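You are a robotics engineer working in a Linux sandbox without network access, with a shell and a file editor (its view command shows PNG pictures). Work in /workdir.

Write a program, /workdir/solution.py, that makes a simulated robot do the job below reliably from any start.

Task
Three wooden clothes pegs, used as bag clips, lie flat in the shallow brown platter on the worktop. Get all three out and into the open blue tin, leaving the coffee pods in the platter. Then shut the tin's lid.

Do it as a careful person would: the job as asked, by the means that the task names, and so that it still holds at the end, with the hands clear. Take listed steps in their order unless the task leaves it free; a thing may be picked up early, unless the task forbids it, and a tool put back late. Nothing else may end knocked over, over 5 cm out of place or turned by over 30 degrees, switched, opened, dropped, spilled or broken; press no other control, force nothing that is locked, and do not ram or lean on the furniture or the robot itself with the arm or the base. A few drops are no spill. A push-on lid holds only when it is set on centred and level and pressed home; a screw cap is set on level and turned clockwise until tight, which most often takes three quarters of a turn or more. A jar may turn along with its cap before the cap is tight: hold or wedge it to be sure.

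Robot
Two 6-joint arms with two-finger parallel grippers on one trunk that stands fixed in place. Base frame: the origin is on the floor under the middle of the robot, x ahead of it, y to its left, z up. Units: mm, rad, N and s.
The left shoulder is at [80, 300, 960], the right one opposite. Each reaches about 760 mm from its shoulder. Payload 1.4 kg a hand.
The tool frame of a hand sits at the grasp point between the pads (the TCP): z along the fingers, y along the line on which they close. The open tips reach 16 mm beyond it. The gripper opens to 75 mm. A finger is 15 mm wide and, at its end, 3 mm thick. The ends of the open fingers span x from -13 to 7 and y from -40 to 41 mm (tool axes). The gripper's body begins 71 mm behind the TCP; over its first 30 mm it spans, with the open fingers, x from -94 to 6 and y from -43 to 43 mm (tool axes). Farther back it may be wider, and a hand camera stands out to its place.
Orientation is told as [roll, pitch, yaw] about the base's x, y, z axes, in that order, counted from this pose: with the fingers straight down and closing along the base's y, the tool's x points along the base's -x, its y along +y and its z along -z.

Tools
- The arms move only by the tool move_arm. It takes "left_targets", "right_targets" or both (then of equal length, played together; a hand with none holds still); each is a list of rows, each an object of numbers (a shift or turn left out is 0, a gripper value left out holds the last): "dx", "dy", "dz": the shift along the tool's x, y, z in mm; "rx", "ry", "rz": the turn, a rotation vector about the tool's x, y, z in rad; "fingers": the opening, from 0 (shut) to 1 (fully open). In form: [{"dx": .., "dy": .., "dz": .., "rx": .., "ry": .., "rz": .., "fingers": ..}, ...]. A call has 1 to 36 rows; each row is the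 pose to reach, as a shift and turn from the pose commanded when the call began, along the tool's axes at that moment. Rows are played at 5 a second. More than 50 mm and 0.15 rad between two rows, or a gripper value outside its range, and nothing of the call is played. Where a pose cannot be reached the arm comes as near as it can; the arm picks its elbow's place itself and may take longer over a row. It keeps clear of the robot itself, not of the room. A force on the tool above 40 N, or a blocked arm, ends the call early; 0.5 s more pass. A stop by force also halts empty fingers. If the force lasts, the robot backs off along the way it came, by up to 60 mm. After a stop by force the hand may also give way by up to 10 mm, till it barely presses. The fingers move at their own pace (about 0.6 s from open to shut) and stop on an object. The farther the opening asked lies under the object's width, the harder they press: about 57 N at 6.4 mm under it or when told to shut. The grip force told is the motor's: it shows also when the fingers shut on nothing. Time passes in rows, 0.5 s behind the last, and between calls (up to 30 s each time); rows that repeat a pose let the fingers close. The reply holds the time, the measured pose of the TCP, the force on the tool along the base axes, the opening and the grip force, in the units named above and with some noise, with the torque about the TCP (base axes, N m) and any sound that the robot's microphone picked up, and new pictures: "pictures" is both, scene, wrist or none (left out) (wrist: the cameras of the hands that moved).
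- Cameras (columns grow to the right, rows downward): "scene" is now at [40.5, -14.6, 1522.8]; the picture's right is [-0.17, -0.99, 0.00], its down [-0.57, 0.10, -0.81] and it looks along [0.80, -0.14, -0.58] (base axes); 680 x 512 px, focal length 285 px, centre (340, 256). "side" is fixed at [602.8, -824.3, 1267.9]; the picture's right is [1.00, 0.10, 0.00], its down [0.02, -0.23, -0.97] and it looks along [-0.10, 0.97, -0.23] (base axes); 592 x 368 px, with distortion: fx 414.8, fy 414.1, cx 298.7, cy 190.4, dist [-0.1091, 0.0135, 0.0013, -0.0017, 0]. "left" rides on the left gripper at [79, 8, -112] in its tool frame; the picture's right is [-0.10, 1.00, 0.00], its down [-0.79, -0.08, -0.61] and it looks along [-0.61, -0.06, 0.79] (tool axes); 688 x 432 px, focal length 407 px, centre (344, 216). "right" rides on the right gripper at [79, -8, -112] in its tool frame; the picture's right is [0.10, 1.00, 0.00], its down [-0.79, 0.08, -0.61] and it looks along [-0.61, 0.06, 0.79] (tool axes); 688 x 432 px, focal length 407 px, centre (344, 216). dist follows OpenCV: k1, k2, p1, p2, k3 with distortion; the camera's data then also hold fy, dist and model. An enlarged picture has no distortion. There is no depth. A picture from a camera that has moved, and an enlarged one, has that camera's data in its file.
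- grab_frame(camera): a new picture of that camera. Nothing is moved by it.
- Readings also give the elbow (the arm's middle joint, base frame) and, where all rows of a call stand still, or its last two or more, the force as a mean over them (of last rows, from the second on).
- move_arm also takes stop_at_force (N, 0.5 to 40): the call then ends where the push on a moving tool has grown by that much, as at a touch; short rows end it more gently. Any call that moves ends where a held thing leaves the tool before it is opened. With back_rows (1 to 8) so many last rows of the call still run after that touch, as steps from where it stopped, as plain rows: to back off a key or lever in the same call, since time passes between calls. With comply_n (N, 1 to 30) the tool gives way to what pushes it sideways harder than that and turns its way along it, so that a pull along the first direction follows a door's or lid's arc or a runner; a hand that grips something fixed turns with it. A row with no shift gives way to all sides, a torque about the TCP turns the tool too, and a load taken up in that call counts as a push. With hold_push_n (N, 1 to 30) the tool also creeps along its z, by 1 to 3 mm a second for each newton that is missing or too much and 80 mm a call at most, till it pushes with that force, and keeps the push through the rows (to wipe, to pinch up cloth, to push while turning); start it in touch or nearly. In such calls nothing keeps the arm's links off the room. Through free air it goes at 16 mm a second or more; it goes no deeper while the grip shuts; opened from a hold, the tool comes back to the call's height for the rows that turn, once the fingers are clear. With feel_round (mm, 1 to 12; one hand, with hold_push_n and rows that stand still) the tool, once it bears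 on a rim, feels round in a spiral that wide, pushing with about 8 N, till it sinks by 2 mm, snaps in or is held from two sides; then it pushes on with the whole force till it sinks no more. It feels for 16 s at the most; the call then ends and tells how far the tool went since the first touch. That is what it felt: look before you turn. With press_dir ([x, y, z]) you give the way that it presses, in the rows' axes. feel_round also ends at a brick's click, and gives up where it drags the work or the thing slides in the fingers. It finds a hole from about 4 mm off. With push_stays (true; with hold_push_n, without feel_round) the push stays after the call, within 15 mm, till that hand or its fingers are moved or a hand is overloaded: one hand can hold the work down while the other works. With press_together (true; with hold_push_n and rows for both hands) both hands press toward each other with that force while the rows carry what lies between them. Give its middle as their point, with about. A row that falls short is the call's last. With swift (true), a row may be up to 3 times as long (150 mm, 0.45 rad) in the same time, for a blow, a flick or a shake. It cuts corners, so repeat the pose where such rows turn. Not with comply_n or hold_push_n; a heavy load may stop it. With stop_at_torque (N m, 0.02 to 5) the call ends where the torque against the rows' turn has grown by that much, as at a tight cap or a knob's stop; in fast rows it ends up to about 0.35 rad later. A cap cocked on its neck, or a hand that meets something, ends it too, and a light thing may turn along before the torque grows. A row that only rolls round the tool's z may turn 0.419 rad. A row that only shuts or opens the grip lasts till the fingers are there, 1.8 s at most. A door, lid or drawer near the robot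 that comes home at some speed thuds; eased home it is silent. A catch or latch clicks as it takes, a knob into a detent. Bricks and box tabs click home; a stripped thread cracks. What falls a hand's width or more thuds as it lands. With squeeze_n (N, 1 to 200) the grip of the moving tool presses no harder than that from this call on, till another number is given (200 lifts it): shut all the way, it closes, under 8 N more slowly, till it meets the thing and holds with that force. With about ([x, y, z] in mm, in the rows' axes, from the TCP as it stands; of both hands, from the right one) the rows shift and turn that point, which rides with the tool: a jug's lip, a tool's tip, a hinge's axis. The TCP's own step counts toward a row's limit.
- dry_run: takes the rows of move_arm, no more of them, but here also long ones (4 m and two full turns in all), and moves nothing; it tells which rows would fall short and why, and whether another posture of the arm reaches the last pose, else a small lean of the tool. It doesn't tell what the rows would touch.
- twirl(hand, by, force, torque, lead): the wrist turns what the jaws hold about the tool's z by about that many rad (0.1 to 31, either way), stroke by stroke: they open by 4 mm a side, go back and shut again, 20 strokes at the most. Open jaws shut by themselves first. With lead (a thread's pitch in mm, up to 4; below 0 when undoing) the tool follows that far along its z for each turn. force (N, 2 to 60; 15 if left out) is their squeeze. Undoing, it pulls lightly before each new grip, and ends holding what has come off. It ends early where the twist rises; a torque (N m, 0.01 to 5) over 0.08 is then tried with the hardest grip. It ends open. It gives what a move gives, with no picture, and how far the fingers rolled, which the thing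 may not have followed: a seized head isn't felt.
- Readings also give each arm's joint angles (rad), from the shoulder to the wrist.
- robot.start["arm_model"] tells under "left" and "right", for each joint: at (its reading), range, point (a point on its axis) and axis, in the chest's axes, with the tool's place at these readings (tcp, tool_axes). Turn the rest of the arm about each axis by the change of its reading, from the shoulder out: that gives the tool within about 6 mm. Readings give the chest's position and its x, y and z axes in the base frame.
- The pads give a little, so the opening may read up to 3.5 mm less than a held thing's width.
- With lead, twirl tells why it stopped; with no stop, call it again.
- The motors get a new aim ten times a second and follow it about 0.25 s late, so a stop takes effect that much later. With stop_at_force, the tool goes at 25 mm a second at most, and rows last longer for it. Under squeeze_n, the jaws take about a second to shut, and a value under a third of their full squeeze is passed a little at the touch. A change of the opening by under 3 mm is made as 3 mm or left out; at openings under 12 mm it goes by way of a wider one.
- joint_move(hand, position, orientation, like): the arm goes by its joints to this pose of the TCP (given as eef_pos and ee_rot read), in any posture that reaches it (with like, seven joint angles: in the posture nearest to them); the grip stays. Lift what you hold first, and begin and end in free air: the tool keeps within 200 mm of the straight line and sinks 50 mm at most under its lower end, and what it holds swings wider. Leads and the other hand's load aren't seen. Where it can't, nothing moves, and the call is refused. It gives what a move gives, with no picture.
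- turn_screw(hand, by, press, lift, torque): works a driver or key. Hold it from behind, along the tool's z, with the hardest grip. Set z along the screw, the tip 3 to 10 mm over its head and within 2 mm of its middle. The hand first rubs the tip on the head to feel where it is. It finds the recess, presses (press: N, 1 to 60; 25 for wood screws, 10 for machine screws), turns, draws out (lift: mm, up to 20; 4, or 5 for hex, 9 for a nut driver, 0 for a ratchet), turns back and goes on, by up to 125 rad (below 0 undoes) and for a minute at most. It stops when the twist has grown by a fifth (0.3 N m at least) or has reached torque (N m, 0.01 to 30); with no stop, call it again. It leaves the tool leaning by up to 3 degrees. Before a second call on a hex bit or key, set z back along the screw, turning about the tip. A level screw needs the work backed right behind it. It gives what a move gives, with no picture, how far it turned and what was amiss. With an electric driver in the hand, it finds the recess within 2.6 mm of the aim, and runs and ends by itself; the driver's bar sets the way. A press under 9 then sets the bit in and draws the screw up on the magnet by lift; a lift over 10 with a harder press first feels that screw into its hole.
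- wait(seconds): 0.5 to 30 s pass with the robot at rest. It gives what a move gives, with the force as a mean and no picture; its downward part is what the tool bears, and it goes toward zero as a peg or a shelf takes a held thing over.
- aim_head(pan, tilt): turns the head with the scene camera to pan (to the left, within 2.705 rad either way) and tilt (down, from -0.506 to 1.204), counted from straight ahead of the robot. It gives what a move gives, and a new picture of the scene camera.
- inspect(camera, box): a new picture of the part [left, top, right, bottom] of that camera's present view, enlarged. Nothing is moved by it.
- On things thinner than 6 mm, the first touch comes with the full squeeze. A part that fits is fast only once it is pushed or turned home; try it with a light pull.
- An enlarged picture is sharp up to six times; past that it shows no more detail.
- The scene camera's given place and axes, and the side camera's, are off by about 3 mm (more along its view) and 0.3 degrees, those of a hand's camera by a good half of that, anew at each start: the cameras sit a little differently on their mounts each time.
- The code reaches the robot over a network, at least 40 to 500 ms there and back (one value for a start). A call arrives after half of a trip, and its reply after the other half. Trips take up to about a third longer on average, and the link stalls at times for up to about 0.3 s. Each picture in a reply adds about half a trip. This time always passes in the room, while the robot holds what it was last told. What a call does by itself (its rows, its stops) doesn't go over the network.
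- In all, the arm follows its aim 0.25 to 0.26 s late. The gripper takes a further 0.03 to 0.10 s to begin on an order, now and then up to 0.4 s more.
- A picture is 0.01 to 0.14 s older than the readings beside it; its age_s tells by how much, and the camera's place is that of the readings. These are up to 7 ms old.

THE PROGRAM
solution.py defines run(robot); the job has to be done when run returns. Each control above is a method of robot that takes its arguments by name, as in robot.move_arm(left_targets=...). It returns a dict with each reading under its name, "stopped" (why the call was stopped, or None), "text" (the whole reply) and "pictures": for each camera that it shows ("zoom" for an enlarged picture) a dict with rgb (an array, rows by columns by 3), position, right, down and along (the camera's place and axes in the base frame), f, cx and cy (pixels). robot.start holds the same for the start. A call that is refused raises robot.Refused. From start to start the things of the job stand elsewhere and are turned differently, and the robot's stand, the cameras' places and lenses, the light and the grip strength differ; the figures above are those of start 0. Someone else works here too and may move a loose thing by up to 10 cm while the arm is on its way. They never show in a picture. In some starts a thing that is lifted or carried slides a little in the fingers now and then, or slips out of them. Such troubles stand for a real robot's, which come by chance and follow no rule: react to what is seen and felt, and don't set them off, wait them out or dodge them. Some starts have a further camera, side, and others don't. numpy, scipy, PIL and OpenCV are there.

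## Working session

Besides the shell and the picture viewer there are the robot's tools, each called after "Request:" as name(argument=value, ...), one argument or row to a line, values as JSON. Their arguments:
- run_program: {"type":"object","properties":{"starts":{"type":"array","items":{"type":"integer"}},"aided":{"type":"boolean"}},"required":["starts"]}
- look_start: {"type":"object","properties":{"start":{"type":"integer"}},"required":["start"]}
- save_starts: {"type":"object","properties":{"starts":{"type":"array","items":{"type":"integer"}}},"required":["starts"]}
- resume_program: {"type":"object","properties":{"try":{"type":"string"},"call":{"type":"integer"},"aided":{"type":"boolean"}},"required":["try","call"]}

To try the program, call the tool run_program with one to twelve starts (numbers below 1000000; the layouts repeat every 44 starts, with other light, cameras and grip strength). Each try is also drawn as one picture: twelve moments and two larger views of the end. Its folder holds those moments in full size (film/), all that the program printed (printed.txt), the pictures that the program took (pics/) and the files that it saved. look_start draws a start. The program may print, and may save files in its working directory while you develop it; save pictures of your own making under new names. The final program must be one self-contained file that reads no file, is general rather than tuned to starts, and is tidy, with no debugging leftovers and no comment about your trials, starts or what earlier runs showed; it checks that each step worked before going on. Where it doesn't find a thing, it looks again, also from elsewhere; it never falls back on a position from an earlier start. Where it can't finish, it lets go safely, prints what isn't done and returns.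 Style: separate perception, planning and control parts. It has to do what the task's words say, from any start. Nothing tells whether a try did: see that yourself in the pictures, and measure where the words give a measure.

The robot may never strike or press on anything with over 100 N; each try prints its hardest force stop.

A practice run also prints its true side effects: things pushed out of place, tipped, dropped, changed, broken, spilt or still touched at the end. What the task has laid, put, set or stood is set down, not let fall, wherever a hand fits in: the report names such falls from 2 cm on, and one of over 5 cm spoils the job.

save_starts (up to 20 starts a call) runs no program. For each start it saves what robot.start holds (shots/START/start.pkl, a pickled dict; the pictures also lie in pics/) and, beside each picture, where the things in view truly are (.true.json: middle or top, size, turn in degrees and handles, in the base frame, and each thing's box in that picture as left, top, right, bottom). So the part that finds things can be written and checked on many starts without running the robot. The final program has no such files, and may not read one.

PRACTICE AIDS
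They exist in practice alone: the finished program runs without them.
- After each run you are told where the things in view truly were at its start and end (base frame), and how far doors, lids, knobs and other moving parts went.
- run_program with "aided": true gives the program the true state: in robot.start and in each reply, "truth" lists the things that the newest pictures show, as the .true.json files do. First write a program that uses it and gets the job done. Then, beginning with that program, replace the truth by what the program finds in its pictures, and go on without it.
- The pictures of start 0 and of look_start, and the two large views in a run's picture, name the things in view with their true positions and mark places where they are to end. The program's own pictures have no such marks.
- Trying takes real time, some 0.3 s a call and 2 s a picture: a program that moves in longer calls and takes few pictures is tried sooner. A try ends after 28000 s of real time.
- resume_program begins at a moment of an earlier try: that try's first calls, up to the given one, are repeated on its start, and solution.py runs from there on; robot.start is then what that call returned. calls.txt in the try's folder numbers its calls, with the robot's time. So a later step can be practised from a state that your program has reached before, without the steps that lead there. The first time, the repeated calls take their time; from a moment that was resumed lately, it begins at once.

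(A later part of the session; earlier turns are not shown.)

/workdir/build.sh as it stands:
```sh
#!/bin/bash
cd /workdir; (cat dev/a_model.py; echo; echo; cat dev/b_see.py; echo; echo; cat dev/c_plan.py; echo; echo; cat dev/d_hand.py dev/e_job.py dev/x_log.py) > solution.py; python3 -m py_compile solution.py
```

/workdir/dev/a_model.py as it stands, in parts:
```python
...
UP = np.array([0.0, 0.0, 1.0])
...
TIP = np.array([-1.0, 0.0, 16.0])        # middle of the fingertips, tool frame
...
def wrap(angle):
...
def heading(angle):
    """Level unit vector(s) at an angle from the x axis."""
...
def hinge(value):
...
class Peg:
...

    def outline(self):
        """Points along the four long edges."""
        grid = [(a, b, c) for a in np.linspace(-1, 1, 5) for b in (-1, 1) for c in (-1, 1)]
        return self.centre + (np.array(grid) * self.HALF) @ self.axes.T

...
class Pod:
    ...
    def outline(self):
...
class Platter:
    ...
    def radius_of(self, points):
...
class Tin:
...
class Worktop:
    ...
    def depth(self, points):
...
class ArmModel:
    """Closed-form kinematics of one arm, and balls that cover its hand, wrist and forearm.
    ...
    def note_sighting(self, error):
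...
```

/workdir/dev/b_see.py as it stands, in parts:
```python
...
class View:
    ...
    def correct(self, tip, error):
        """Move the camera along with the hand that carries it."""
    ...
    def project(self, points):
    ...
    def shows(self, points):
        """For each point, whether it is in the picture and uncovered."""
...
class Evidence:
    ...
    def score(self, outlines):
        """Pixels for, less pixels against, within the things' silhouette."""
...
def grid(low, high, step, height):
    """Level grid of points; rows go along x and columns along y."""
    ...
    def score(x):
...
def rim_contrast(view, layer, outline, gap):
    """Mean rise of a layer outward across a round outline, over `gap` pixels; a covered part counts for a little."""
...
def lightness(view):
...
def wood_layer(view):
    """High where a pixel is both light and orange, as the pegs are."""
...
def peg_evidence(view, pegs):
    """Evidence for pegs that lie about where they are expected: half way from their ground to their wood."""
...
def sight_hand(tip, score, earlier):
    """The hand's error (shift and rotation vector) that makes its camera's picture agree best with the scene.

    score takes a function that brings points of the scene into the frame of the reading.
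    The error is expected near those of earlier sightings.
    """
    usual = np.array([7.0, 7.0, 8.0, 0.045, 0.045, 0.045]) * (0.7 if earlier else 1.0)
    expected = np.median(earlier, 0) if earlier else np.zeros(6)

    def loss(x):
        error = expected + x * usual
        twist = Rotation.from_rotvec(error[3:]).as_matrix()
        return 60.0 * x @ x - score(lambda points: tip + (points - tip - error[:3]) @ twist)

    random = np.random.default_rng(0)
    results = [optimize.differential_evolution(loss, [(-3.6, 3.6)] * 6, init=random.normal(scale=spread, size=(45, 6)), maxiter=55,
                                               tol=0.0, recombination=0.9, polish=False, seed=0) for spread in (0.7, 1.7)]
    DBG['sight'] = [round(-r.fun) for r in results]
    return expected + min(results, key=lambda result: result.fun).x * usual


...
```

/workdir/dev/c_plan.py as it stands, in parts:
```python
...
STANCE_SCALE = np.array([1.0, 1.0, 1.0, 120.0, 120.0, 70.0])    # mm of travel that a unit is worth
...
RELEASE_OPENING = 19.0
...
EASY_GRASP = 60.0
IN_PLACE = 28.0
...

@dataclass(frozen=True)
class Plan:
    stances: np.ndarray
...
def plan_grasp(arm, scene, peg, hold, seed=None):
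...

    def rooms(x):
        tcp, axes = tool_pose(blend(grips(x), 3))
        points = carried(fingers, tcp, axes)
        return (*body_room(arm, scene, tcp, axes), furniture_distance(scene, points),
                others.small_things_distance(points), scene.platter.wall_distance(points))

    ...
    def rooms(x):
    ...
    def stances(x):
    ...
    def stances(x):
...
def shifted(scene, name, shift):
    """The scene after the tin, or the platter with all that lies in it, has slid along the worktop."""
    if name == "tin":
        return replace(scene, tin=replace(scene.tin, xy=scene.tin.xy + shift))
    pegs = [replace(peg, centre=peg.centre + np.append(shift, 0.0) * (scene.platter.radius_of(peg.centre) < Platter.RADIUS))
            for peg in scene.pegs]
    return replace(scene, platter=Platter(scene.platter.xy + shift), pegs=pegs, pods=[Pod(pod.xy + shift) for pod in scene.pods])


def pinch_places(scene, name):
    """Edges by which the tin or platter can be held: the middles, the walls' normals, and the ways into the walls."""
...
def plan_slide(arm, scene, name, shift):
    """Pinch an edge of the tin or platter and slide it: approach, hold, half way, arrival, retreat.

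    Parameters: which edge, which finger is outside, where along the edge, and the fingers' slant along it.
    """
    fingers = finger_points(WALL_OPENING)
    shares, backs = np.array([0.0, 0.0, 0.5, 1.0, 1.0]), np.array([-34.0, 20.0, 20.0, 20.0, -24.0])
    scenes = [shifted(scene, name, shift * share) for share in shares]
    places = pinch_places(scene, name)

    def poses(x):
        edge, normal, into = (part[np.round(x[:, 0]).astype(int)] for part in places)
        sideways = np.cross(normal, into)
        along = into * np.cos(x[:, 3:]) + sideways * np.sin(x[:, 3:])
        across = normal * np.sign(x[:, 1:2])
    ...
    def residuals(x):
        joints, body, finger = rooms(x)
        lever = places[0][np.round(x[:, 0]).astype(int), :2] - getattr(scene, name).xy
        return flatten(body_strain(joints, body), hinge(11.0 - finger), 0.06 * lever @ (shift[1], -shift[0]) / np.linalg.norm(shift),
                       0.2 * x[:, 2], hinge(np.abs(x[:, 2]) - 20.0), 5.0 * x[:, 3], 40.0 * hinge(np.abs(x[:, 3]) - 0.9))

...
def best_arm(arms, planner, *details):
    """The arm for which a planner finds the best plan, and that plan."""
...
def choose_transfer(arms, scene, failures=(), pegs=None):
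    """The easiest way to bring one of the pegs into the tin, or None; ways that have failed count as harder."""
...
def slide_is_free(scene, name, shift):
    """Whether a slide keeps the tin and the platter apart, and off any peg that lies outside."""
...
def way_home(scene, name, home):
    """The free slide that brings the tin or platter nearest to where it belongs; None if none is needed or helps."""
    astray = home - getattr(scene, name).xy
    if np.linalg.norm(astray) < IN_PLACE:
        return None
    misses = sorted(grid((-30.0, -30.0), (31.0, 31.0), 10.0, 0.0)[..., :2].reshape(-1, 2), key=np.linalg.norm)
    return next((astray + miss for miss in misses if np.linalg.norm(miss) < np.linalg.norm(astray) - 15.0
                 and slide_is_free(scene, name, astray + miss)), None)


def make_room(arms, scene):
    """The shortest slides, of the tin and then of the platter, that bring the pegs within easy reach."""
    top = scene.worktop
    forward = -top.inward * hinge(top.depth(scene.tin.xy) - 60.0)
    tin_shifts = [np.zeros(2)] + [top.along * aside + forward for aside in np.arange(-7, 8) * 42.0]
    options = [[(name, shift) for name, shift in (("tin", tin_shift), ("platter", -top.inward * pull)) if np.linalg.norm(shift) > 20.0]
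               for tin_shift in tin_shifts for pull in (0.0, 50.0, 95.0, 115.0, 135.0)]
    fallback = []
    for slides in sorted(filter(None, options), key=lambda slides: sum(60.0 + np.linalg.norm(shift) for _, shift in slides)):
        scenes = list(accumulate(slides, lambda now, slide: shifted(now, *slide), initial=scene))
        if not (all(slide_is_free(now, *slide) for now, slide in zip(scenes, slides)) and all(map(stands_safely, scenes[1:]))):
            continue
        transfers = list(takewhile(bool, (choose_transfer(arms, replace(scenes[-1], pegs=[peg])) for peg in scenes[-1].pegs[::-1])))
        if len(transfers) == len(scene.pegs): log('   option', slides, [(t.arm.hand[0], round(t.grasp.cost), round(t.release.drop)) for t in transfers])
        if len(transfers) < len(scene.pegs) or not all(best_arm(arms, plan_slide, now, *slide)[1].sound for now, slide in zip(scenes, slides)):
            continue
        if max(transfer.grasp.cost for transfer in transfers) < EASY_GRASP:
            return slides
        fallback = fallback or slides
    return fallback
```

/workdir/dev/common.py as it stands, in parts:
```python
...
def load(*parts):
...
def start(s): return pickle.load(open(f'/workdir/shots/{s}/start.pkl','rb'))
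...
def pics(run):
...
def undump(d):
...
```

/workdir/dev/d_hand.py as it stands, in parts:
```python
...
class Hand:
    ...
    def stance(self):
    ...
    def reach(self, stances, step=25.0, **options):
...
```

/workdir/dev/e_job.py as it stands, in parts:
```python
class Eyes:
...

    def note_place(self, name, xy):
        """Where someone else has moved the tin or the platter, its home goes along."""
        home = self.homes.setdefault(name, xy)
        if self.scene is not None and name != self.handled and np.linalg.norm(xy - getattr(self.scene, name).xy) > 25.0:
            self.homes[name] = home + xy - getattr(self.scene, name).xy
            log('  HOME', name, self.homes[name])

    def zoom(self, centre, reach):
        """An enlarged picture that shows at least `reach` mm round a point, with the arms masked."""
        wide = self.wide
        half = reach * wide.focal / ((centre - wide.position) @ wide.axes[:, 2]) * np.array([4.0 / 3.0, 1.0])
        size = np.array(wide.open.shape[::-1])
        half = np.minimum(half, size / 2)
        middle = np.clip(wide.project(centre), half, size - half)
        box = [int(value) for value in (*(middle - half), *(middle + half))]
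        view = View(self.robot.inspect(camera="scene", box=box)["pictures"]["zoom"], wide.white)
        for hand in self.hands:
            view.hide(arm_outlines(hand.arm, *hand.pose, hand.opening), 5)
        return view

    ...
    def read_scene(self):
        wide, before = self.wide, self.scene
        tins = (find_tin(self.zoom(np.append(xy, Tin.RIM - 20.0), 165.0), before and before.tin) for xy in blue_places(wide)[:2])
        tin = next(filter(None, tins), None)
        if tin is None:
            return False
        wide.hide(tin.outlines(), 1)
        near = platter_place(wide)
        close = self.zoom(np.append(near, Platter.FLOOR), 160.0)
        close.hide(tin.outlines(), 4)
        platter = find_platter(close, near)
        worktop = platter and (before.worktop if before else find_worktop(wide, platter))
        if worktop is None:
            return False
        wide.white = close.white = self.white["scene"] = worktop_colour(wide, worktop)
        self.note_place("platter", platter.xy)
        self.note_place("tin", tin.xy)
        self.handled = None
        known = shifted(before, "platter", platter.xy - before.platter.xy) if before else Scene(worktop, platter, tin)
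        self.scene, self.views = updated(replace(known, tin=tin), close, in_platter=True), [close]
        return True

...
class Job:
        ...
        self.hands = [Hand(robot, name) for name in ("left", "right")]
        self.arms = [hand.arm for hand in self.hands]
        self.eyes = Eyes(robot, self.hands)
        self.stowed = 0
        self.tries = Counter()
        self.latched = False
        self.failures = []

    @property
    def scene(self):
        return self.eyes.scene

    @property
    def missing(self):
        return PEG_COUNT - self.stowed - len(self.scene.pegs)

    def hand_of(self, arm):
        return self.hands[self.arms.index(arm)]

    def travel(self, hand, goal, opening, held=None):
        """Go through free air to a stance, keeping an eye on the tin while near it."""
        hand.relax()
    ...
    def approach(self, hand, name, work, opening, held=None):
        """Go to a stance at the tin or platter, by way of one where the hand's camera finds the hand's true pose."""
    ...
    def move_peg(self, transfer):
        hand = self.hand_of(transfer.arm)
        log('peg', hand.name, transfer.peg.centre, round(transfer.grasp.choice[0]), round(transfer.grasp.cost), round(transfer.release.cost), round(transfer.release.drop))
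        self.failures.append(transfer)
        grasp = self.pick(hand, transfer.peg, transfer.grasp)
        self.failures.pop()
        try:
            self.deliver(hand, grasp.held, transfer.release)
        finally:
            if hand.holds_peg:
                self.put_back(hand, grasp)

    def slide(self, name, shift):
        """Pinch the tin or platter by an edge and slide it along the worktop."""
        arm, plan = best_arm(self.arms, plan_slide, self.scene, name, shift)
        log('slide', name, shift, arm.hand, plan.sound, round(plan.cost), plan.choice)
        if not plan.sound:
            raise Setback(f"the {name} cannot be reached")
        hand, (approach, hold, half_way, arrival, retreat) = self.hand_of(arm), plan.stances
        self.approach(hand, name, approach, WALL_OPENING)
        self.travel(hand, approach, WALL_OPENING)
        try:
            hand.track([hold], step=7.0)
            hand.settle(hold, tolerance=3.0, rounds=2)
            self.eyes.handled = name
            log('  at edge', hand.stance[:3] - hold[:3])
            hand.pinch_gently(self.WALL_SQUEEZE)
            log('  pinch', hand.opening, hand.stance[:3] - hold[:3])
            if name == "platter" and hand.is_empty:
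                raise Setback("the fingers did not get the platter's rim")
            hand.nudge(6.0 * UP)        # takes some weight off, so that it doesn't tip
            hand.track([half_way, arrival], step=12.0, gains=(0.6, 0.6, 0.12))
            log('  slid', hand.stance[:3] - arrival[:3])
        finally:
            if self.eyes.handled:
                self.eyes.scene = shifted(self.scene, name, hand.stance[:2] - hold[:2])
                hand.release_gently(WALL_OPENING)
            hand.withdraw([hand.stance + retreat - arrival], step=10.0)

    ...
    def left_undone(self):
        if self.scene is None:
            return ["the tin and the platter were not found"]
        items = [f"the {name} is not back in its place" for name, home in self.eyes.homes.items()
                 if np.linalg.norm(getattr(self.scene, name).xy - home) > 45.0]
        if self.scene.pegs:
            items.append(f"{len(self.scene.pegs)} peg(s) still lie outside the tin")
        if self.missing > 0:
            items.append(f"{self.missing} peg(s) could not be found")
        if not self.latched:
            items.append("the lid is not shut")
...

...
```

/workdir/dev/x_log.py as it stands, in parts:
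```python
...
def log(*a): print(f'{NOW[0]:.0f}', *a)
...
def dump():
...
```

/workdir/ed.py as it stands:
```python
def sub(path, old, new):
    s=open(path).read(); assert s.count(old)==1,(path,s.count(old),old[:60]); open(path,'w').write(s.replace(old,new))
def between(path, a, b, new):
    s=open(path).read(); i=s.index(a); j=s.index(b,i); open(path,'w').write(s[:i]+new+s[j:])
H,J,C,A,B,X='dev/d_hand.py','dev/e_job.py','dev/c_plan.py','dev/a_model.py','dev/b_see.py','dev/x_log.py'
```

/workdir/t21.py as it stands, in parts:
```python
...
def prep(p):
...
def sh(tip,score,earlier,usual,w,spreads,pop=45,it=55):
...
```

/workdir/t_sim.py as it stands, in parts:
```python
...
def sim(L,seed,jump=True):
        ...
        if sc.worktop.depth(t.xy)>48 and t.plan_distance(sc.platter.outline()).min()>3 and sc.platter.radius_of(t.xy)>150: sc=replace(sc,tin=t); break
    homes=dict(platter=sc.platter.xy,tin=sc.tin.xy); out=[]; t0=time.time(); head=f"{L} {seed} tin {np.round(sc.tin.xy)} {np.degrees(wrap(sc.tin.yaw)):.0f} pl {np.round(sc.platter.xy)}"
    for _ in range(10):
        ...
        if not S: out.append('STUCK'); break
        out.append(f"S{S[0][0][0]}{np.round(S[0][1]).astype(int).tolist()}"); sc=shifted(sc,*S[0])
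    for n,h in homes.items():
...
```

```bash
cd /workdir && cat > t24.py <<'E'
exec(open("t21.py").read().split("if __name__")[0])
I=pickle.load(open('data/plsight.pkl','rb'))
def rc(view, layer, outline, gap, scale, fall, hid):
    pixels = view.project(outline)
    normals = (np.roll(pixels, 1, 0) - np.roll(pixels, -1, 0)) @ np.array([[0.0, 1.0], [-1.0, 0.0]])
    normals *= np.sign((normals * (pixels - pixels.mean(0))).sum()) / np.linalg.norm(normals, axis=1, keepdims=True)
    inner, outer = cv2.remap(layer, (pixels + gap / 2 * np.array([-normals, normals])).astype(np.float32), None, cv2.INTER_LINEAR)
    r=np.tanh((outer - inner) / scale)
    return np.where(view.shows(outline), np.maximum(r,-fall*r), hid).mean()
def ps(view,scene,W,scale,fall,hid,pw):
    light, wood = (cv2.GaussianBlur(layer, (0, 0), 1.5) for layer in (lightness(view), -np.log(hinge(wood_layer(view)) + 15.0)))
    evidence = peg_evidence(view, scene.pegs) if scene.pegs else None
    faces, rim, pods = [face for peg in scene.pegs for face in peg.faces()], scene.platter.outline(), [pod.outline() for pod in scene.pods]
    return lambda bring: (W * rc(view, light, bring(rim), 6.0,scale,fall,hid) + sum(400.0 * rim_contrast(view, wood, bring(pod), 5.0) for pod in pods)
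                + (pw*evidence.score([bring(face) for face in faces]) if faces else 0.0))
CF=dict(old=((3000,.5,-1,.3,1),[7,7,8,.045,.045,.045],(0.7,1.7)),
        wide=((3000,.5,-1,.3,1),[10,9,8,.045,.045,.045],(0.7,1.2,1.7)),
        mx=((4000,.3,.5,.5,1),[10,9,8,.045,.045,.045],(0.7,1.2,1.7)),
        mx7=((7000,.3,.5,.5,1),[10,9,8,.045,.045,.045],(0.7,1.2,1.7)))
I=sorted(I,key=lambda q:q['agree']); I=I[:16]+I[16::7]; I=I[int(sys.argv[1])::2]; out=[]
for k,q in enumerate(I):
    p=dict(q,rgb=cv2.imdecode(q['rgb'],1)); e=q['e'].copy(); e[3:]=np.radians(e[3:]); rng=np.random.default_rng(k)
    own=q['run'].endswith('135') and q['cam']=='left' and q['i']<100
    if own: e=np.array([-24,-5,6.5,0,-0.052,0.017]); c=np.zeros(6)
    else: c=e+np.append(heading(rng.uniform(0,7))[:2]*18,np.append(rng.normal()*6,rng.normal(size=3)*.035))
    row=[]
    for n,(a,usual,sp) in CF.items():
        sc,v,tip,ea=prep(p); r=max(sh(tip,ps(v,sc,*a),[c],np.array(usual)/0.7,60,sp),key=lambda r:r[1])[0]
        v.correct(tip,r); row.append((n,r-e,rc(v,lightness(v),sc.platter.outline(),6,.3,.5,.5),rim_contrast(v,lightness(v),sc.platter.outline(),6)))
    out.append((q['run'],q['i'],e,row)); print(q['run'][-8:],q['i'],' | '.join(f"{n} {np.round(d[:3]).astype(int)} {a:.2f}/{b:.2f}" for n,d,a,b in row),flush=True)
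pickle.dump(out,open(f'data/t24_{sys.argv[1]}.pkl','wb'))
E
(timeout 570 python3 t24.py 0 > data/a.txt & timeout 570 python3 t24.py 1 > data/b.txt; wait); cat data/a.txt data/b.txt | sed -E 's/ +/ /g;s/\[ /[/g'
```

```text
start135 68 old [37 -12 -2] 0.43/0.22 | wide [44 -12 -6] 0.45/0.24 | mx [46 -13 -6] 0.46/0.23 | mx7 [38 -9 -4] 0.54/0.27
start135 30 old [11 3 2] 0.45/0.25 | wide [-1 -1 -1] 0.62/0.45 | mx [-1 -1 0] 0.64/0.46 | mx7 [-2 -1 0] 0.64/0.46
start104 14 old [-1 0 0] 0.53/0.31 | wide [-1 0 0] 0.54/0.32 | mx [0 1 0] 0.56/0.24 | mx7 [0 1 0] 0.56/0.25
start119 48 old [6 9 -18] 0.58/0.39 | wide [6 8 -18] 0.59/0.40 | mx [6 5 -10] 0.59/0.27 | mx7 [5 4 -10] 0.60/0.28
start104 14 old [0 0 0] 0.51/0.33 | wide [0 -1 0] 0.52/0.33 | mx [0 0 0] 0.55/0.25 | mx7 [0 0 0] 0.55/0.22
start119 112 old [12 -14 -8] 0.48/0.26 | wide [1 -7 -10] 0.61/0.41 | mx [5 -7 -6] 0.58/0.25 | mx7 [4 -8 -4] 0.59/0.24
start119 87 old [-13 -11 1] 0.57/0.38 | wide [-9 -7 -2] 0.57/0.39 | mx [-11 -10 6] 0.59/0.31 | mx7 [-9 -10 10] 0.58/0.25
start135 87 old [15 2 -2] 0.53/0.34 | wide [9 2 -1] 0.53/0.36 | mx [11 3 0] 0.54/0.31 | mx7 [17 3 -1] 0.55/0.30
start131 27 old [-1 1 0] 0.54/0.35 | wide [0 1 0] 0.55/0.37 | mx [-1 1 0] 0.54/0.30 | mx7 [-1 1 0] 0.56/0.33
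start128 62 old [8 -1 -2] 0.58/0.38 | wide [8 -1 -2] 0.58/0.39 | mx [10 -1 -2] 0.58/0.36 | mx7 [13 -2 -3] 0.59/0.38
start122 81 old [6 -1 -2] 0.64/0.43 | wide [6 -1 -2] 0.63/0.43 | mx [4 0 0] 0.67/0.38 | mx7 [4 0 0] 0.67/0.38
start108 38 old [2 0 0] 0.61/0.42 | wide [0 0 0] 0.60/0.42 | mx [1 0 0] 0.61/0.42 | mx7 [2 0 -1] 0.61/0.41
start107 42 old [0 0 0] 0.62/0.44 | wide [0 0 0] 0.63/0.45 | mx [2 0 -1] 0.67/0.40 | mx7 [2 0 -1] 0.68/0.40
start117 11 old [1 0 0] 0.63/0.45 | wide [0 0 0] 0.61/0.43 | mx [1 0 -1] 0.66/0.44 | mx7 [1 0 -1] 0.65/0.44
start115 54 old [1 0 -2] 0.62/0.45 | wide [1 0 -1] 0.62/0.46 | mx [1 0 -1] 0.62/0.44 | mx7 [1 0 -1] 0.63/0.44
start126 44 old [1 0 0] 0.62/0.47 | wide [0 0 0] 0.62/0.46 | mx [0 -1 1] 0.62/0.44 | mx7 [0 0 1] 0.63/0.43
start119 51 old [-9 -11 4] 0.68/0.50 | wide [-9 -11 4] 0.67/0.50 | mx [-6 -9 6] 0.69/0.47 | mx7 [-6 -9 6] 0.69/0.48
start122 187 old [1 0 -1] 0.65/0.50 | wide [1 2 -1] 0.66/0.50 | mx [3 4 0] 0.65/0.42 | mx7 [3 4 0] 0.65/0.42
start119 6 old [-12 -4 -4] 0.70/0.52 | wide [-10 -5 -6] 0.71/0.53 | mx [-11 -5 -5] 0.71/0.53 | mx7 [-10 -6 -6] 0.72/0.54
start133 49 old [-4 1 1] 0.72/0.58 | wide [-3 0 1] 0.72/0.58 | mx [-3 1 1] 0.72/0.57 | mx7 [-1 0 1] 0.72/0.53
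start135 12 old [1 0 0] 0.63/0.47 | wide [23 2 -9] 0.41/0.25 | mx [3 1 -1] 0.65/0.43 | mx7 [3 1 -1] 0.66/0.44
start135 49 old [17 4 3] 0.45/0.26 | wide [8 1 1] 0.50/0.27 | mx [1 1 0] 0.59/0.39 | mx7 [0 1 0] 0.59/0.39
start122 56 old [-1 1 -1] 0.51/0.30 | wide [0 -1 -2] 0.51/0.35 | mx [-1 2 0] 0.53/0.30 | mx7 [-1 2 0] 0.54/0.31
start122 55 old [1 1 -1] 0.51/0.36 | wide [0 1 0] 0.50/0.35 | mx [0 1 0] 0.52/0.32 | mx7 [1 0 0] 0.52/0.32
start119 95 old [18 6 -8] 0.51/0.30 | wide [19 6 -8] 0.51/0.31 | mx [10 3 -2] 0.52/0.22 | mx7 [7 2 -1] 0.53/0.24
start122 69 old [3 -3 0] 0.56/0.41 | wide [2 -1 -1] 0.56/0.41 | mx [3 -1 1] 0.57/0.33 | mx7 [2 1 0] 0.58/0.34
start122 36 old [-2 0 8] 0.45/0.28 | wide [3 -1 5] 0.48/0.31 | mx [4 -2 6] 0.49/0.31 | mx7 [0 0 -5] 0.67/0.38
start104 56 old [-3 -2 2] 0.54/0.36 | wide [-2 -1 2] 0.54/0.36 | mx [-1 0 1] 0.56/0.36 | mx7 [0 0 0] 0.57/0.36
start117 63 old [-4 5 2] 0.50/0.32 | wide [-3 4 1] 0.51/0.34 | mx [-3 5 3] 0.54/0.33 | mx7 [1 1 -1] 0.56/0.39
start130 35 old [1 0 -1] 0.68/0.44 | wide [0 0 0] 0.66/0.43 | mx [1 0 -1] 0.69/0.43 | mx7 [1 0 -2] 0.71/0.44
start122 12 old [2 0 0] 0.64/0.40 | wide [2 0 0] 0.64/0.40 | mx [2 0 -1] 0.63/0.36 | mx7 [2 0 -1] 0.64/0.37
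start131 95 old [2 0 -1] 0.61/0.43 | wide [1 0 -1] 0.61/0.43 | mx [2 0 1] 0.62/0.36 | mx7 [2 0 0] 0.62/0.36
start121 96 old [0 0 0] 0.62/0.44 | wide [0 0 0] 0.61/0.44 | mx [1 0 0] 0.66/0.34 | mx7 [1 0 0] 0.67/0.34
start132 11 old [0 -1 0] 0.61/0.45 | wide [1 0 0] 0.62/0.47 | mx [0 0 0] 0.62/0.45 | mx7 [1 0 0] 0.62/0.46
start129 64 old [5 1 -3] 0.61/0.42 | wide [2 0 -1] 0.65/0.45 | mx [1 0 -1] 0.65/0.46 | mx7 [1 0 -1] 0.68/0.49
_start89 64 old [0 -5 0] 0.64/0.48 | wide [0 0 0] 0.64/0.48 | mx [0 -2 1] 0.63/0.42 | mx7 [0 -1 1] 0.64/0.43
start119 63 old [0 -1 1] 0.65/0.48 | wide [0 -1 0] 0.66/0.48 | mx [0 0 0] 0.67/0.50 | mx7 [1 0 0] 0.70/0.51
start135 115 old [17 -11 0] 0.53/0.37 | wide [18 -11 -1] 0.52/0.36 | mx [1 -1 -1] 0.69/0.46 | mx7 [32 -14 -4] 0.60/0.31
start112 52 old [-2 -1 -2] 0.70/0.58 | wide [-1 -1 -1] 0.70/0.59 | mx [-4 -2 -2] 0.72/0.54 | mx7 [-4 -2 -1] 0.73/0.54
start133 39 old [0 0 0] 0.75/0.62 | wide [0 0 0] 0.75/0.64 | mx [1 0 0] 0.76/0.62 | mx7 [1 0 0] 0.76/0.62
```

```bash
cd /workdir && sed -e 's/^I=sorted(I.*out=\[\]/I=[q for q in I if q["position"][2]>1030 and "021_start104" not in q["run"] and "023_start119" not in q["run"]]; print(len(I)); I=I[int(sys.argv[1])::2][:18]; out=[]; CF.pop("mx7"); CF.pop("old")/' t24.py > t25.py; (timeout 570 python3 t25.py 0 > data/a.txt & timeout 570 python3 t25.py 1 > data/b.txt; wait); cat data/a.txt data/b.txt | sed -E 's/ +/ /g;s/\[ /[/g'
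```

```text
17
_start89 9 wide [0 -2 -2] 0.68/0.52 | mx [1 -2 -1] 0.69/0.51
start104 8 wide [-11 -10 0] 0.67/0.53 | mx [-9 -11 -1] 0.71/0.54
start119 6 wide [-1 11 -5] 0.53/0.33 | mx [-1 11 -3] 0.54/0.32
start119 46 wide [4 7 -7] 0.76/0.61 | mx [4 6 -8] 0.76/0.61
start119 87 wide [8 6 -6] 0.59/0.38 | mx [14 8 -1] 0.58/0.23
start119 120 wide [1 0 -1] 0.78/0.65 | mx [0 -1 -1] 0.79/0.64
start133 9 wide [-6 1 3] 0.72/0.57 | mx [-7 2 4] 0.72/0.55
start133 88 wide [-7 -9 1] 0.69/0.52 | mx [-6 -10 2] 0.69/0.52
start140 5 wide [5 9 -6] 0.73/0.57 | mx [5 9 -7] 0.73/0.57
17
_start96 8 wide [-6 -9 -1] 0.67/0.52 | mx [-6 -9 -1] 0.67/0.52
_start96 6 wide [-3 0 0] 0.72/0.54 | mx [-5 1 1] 0.72/0.53
start119 11 wide [-3 1 -4] 0.68/0.53 | mx [-2 2 -4] 0.68/0.51
start119 51 wide [6 2 -8] 0.61/0.46 | mx [4 6 -8] 0.69/0.42
start119 112 wide [14 -1 2] 0.52/0.28 | mx [15 8 1] 0.57/0.20
start132 7 wide [2 -5 -7] 0.75/0.61 | mx [2 -5 -7] 0.75/0.61
start133 49 wide [-3 0 3] 0.71/0.57 | mx [-1 0 4] 0.71/0.53
start136 7 wide [-5 -9 0] 0.66/0.49 | mx [-9 -10 0] 0.67/0.48
```

```bash
cd /workdir && cp -r dev dev_v039 && cat > e1.py <<'E'
from ed import *
sub(A,'''    def outline(self):
        """Points along the rim, inside its bright bevel."""''','''    @property
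    def place(self):
        return np.append(self.xy, 0.0)

    def outline(self):
        """Points along the rim, inside its bright bevel."""''')
sub(A,'''    @property
    def pivot(self):''','''    @property
    def place(self):
        return np.append(self.xy, self.yaw)

    @property
    def pivot(self):''')
sub(A,'''@dataclass(frozen=True)
class Peg:''','''def shift_between(first, second):
    """The slide from one place on the worktop to another; places and slides are (x, y, turn)."""
    return np.append(second[:2] - first[:2], wrap(second[2] - first[2]))


def extent(shift):
    """How large a slide is; a turn of 30 degrees counts as 45 mm."""
    return max(np.linalg.norm(shift[:2]), 86.0 * abs(shift[2]))


@dataclass(frozen=True)
class Peg:''')
sub(B,'np.array([7.0, 7.0, 8.0, 0.045, 0.045, 0.045])','np.array([9.0, 8.0, 8.0, 0.045, 0.045, 0.045])')
sub(B,'for spread in (0.7, 1.7)]','for spread in (0.7, 1.2, 1.7)]')
sub(C,'''        return replace(scene, tin=replace(scene.tin, xy=scene.tin.xy + shift))
    pegs = [replace(peg, centre=peg.centre + np.append(shift, 0.0) * (scene.platter.radius_of(peg.centre) < Platter.RADIUS))
            for peg in scene.pegs]
    return replace(scene, platter=Platter(scene.platter.xy + shift), pegs=pegs, pods=[Pod(pod.xy + shift) for pod in scene.pods])
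''','''        return replace(scene, tin=Tin(scene.tin.xy + shift[:2], wrap(scene.tin.yaw + shift[2]), scene.tin.lid))
    pegs = [replace(peg, centre=peg.centre + shift * (scene.platter.radius_of(peg.centre) < Platter.RADIUS)) for peg in scene.pegs]
    return replace(scene, platter=Platter(scene.platter.xy + shift[:2]), pegs=pegs, pods=[Pod(pod.xy + shift[:2]) for pod in scene.pods])
''')
between(C,'''    shares, backs = np.array([0.0, 0.0, 0.5''','''    def rooms(x):
        tcp, axes = poses(x)
        found''','''    backs = np.array([-34.0, 20.0, 20.0, 20.0, -24.0])
    scenes = [shifted(scene, name, shift * share) for share in (0.0, 0.0, 0.5, 1.0, 1.0)]
    places = [np.stack(part, 1) for part in zip(*(pinch_places(now, name) for now in scenes))]
    crosswise = np.cross(shift, UP)[:2] / extent(shift)

    def poses(x):
        edge, normal, into = (part[np.round(x[:, 0]).astype(int)] for part in places)
        outside, aside, slant = x.T[1:, :, None, None]
        sideways = np.cross(normal, into)
        along, across = into * np.cos(slant) + sideways * np.sin(slant), normal * np.sign(outside)
        way = (along + into) / ((along + into) * into).sum(-1, keepdims=True)
        axes = np.stack([np.cross(across, along), across, along], -1)
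        return edge + sideways * aside + way * backs[:, None] - axes @ TIP, axes

''')
sub(C,'''places[0][np.round(x[:, 0]).astype(int), :2] - getattr''','''places[0][np.round(x[:, 0]).astype(int), 0, :2] - getattr''')
sub(C,'''0.06 * lever @ (shift[1], -shift[0]) / np.linalg.norm(shift),''','''0.06 * lever @ crosswise,''')
between(C,'''    astray = home - getattr(scene, name).xy''','''def make_room''','''    astray = shift_between(getattr(scene, name).place, home)
    if extent(astray) < IN_PLACE:
        return None
    misses = sorted(grid((-30.0, -30.0), (31.0, 31.0), 10.0, 0.0).reshape(-1, 3), key=extent)
    return next((astray + miss for miss in misses
                 if extent(miss) < extent(astray) - 15.0 and slide_is_free(scene, name, astray + miss)), None)


''')
s=open(C).read(); i=s.index('def make_room')
open(C,'w').write(s[:i]+'''def make_room(arms, scene):
    """The least slides, of the tin and then of the platter, that bring the pegs within easy reach."""
    top = scene.worktop
    forward = -top.inward * hinge(top.depth(scene.tin.xy) - 60.0)
    tin_shifts = [np.zeros(3)] + [np.append(top.along * aside + forward, twist)
                                  for aside in np.arange(-7, 8) * 42.0 for twist in (0.0, -0.7, 0.7)]
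    pulls = [np.append(-top.inward * length, 0.0) for length in (0.0, 50.0, 95.0, 115.0, 135.0)]
    options = [[(name, shift) for name, shift in (("tin", tin_shift), ("platter", pull)) if extent(shift) > 20.0]
               for tin_shift in tin_shifts for pull in pulls]

    def effort(slides):
        return sum(60.0 + np.linalg.norm(shift[:2]) + 200.0 * abs(shift[2]) for _, shift in slides)

    fallback = []
    for slides in sorted(filter(None, options), key=effort):
        *befores, after = accumulate(slides, lambda now, slide: shifted(now, *slide), initial=scene)
        if not (all(slide_is_free(now, *slide) for now, slide in zip(befores, slides))
                and all(map(stands_safely, [*befores[1:], after]))
                and all(best_arm(arms, plan_slide, now, *slide)[1].sound for now, slide in zip(befores, slides))):
            continue
        transfers = list(takewhile(bool, (choose_transfer(arms, replace(after, pegs=[peg])) for peg in after.pegs[::-1])))
        if len(transfers) == len(scene.pegs):
            log('   option', slides, [(t.arm.hand[0], round(t.grasp.cost), round(t.release.drop)) for t in transfers])
            if max(transfer.grasp.cost for transfer in transfers) < EASY_GRASP:
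                return slides
            fallback = fallback or slides
    return fallback
''')
between(J,'''    def note_place(self, name, xy):''','''    def zoom(''','''    def note_place(self, name, thing):
        """Where someone else has moved the tin or the platter, its home goes along."""
        home = self.homes.setdefault(name, thing.place)
        if self.scene is not None and name != self.handled:
            shift = shift_between(getattr(self.scene, name).place, thing.place)
            if np.linalg.norm(shift[:2]) > 25.0:
                self.homes[name] = home + shift
                log('  HOME', name, self.homes[name])

''')
sub(J,'self.note_place("platter", platter.xy)','self.note_place("platter", platter)')
sub(J,'''        self.note_place("tin", tin.xy)
        self.handled''','''        self.note_place("tin", tin)
        self.handled''')
sub(J,'self.note_place("tin", tin.xy)','self.note_place("tin", tin)')
sub(J,'platter.xy - before.platter.xy) if before','platter.place - before.platter.place) if before')
sub(J,'''                self.eyes.scene = shifted(self.scene, name, hand.stance[:2] - hold[:2])
''','''                gone, way = (hand.stance - hold) * STANCE_SCALE, (arrival - hold) * STANCE_SCALE
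                self.eyes.scene = shifted(self.scene, name, shift * (gone @ way) / (way @ way))
''')
sub(J,'if np.linalg.norm(getattr(self.scene, name).xy - home) > 45.0]','if extent(shift_between(getattr(self.scene, name).place, home)) > 45.0]')
sub(J,'''        self.failures.append(transfer)
''','''        if not hand.arm.sightings:      # the tin's outline gives a surer first sighting than the glossy platter
            self.approach(hand, "tin", transfer.release.stances[0], RELEASE_OPENING)
        self.failures.append(transfer)
''')
E
python3 e1.py && ./build.sh && sed -i 's/homes=dict(platter=sc.platter.xy,tin=sc.tin.xy)/homes=dict(platter=sc.platter.place,tin=sc.tin.place)/; s/np.round(S\[0\]\[1\]).astype/np.round(S[0][1]*(1,1,57.3)).astype/' t_sim.py && cat > t20.py <<'E'
import os; os.environ['OMP_NUM_THREADS']=os.environ['OPENBLAS_NUM_THREADS']='1'
import sys; sys.path.insert(0,'dev')
from common import *
load('a_model','b_see','c_plan')
P=pics('039_start140'); d=P[-1]['scene']; sc=undump(d); st=start(8)
arms=[ArmModel(st,h) for h in ('left','right')]
for a in arms:
    for e in d['err'][a.hand]: a.note_sighting(e)
print(make_room(arms,sc))
E
(time python3 t20.py & python3 t_sim.py 8:100 22:100 13:100 8:1 22:3 39:1; wait)
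```

```text
8 100 tin [591.  23.] 161 pl [810.  20.] St[0, -210, 0] Sp[-95, 0, 0] r8/34 r2/36 r2/39 L110 41s
   option [('tin', array([-23.49, 126.  ,  -0.7 ])), ('platter', array([-95.,   0.,   0.]))] [('l', 61, 36), ('l', 2, 68), ('l', 4, 64)]
   option [('tin', array([-23.49, 126.  ,  -0.7 ])), ('platter', array([-115.,    0.,    0.]))] [('l', 27, 66), ('l', 7, 73), ('l', 7, 73)]
[('tin', array([-23.49, 126.  ,  -0.7 ])), ('platter', array([-115.,    0.,    0.]))]
22 100 tin [575.  40.] -162 pl [810.  20.] St[0, 168, 0] Sp[-115, 0, 0] l35/67 l4/74 l8/72 L114 70s
13 100 tin [629.  82.] -43 pl [ 860. -130.] Sp[-50, 0, 0] r2/106 r12/103 r25/102 L391 NOLID 21s
8 1 tin [600.  85.] 171 pl [810.  20.] St[-5, 210, 0] Sp[-115, 0, 0] l0/72 l0/70 l26/120 L67 81s
22 3 tin [585. -24.] 178 pl [810.  20.] St[0, -168, 0] Sp[-135, 0, 0] r1/120 r8/110 r12/122 L133 95s
39 1 tin [538. 214.] 166 pl [760. 170.] l105/31 l195/36 St[0, -84, 0] l45/37 L7 7s
real	0m47.558s
user	0m45.551s
sys	0m0.503s
```

```bash
cd /workdir && ./build.sh && grep -n "def shift_between\|def extent\|surer first\|twist in" solution.py && python3 -m pyflakes solution.py 2>/dev/null | head
```

```text
94:def shift_between(first, second):
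99:def extent(shift):
1346:                                  for aside in np.arange(-7, 8) * 42.0 for twist in (0.0, -0.7, 0.7)]
1853:        if not hand.arm.sightings:      # the tin's outline gives a surer first sighting than the glossy platter
```

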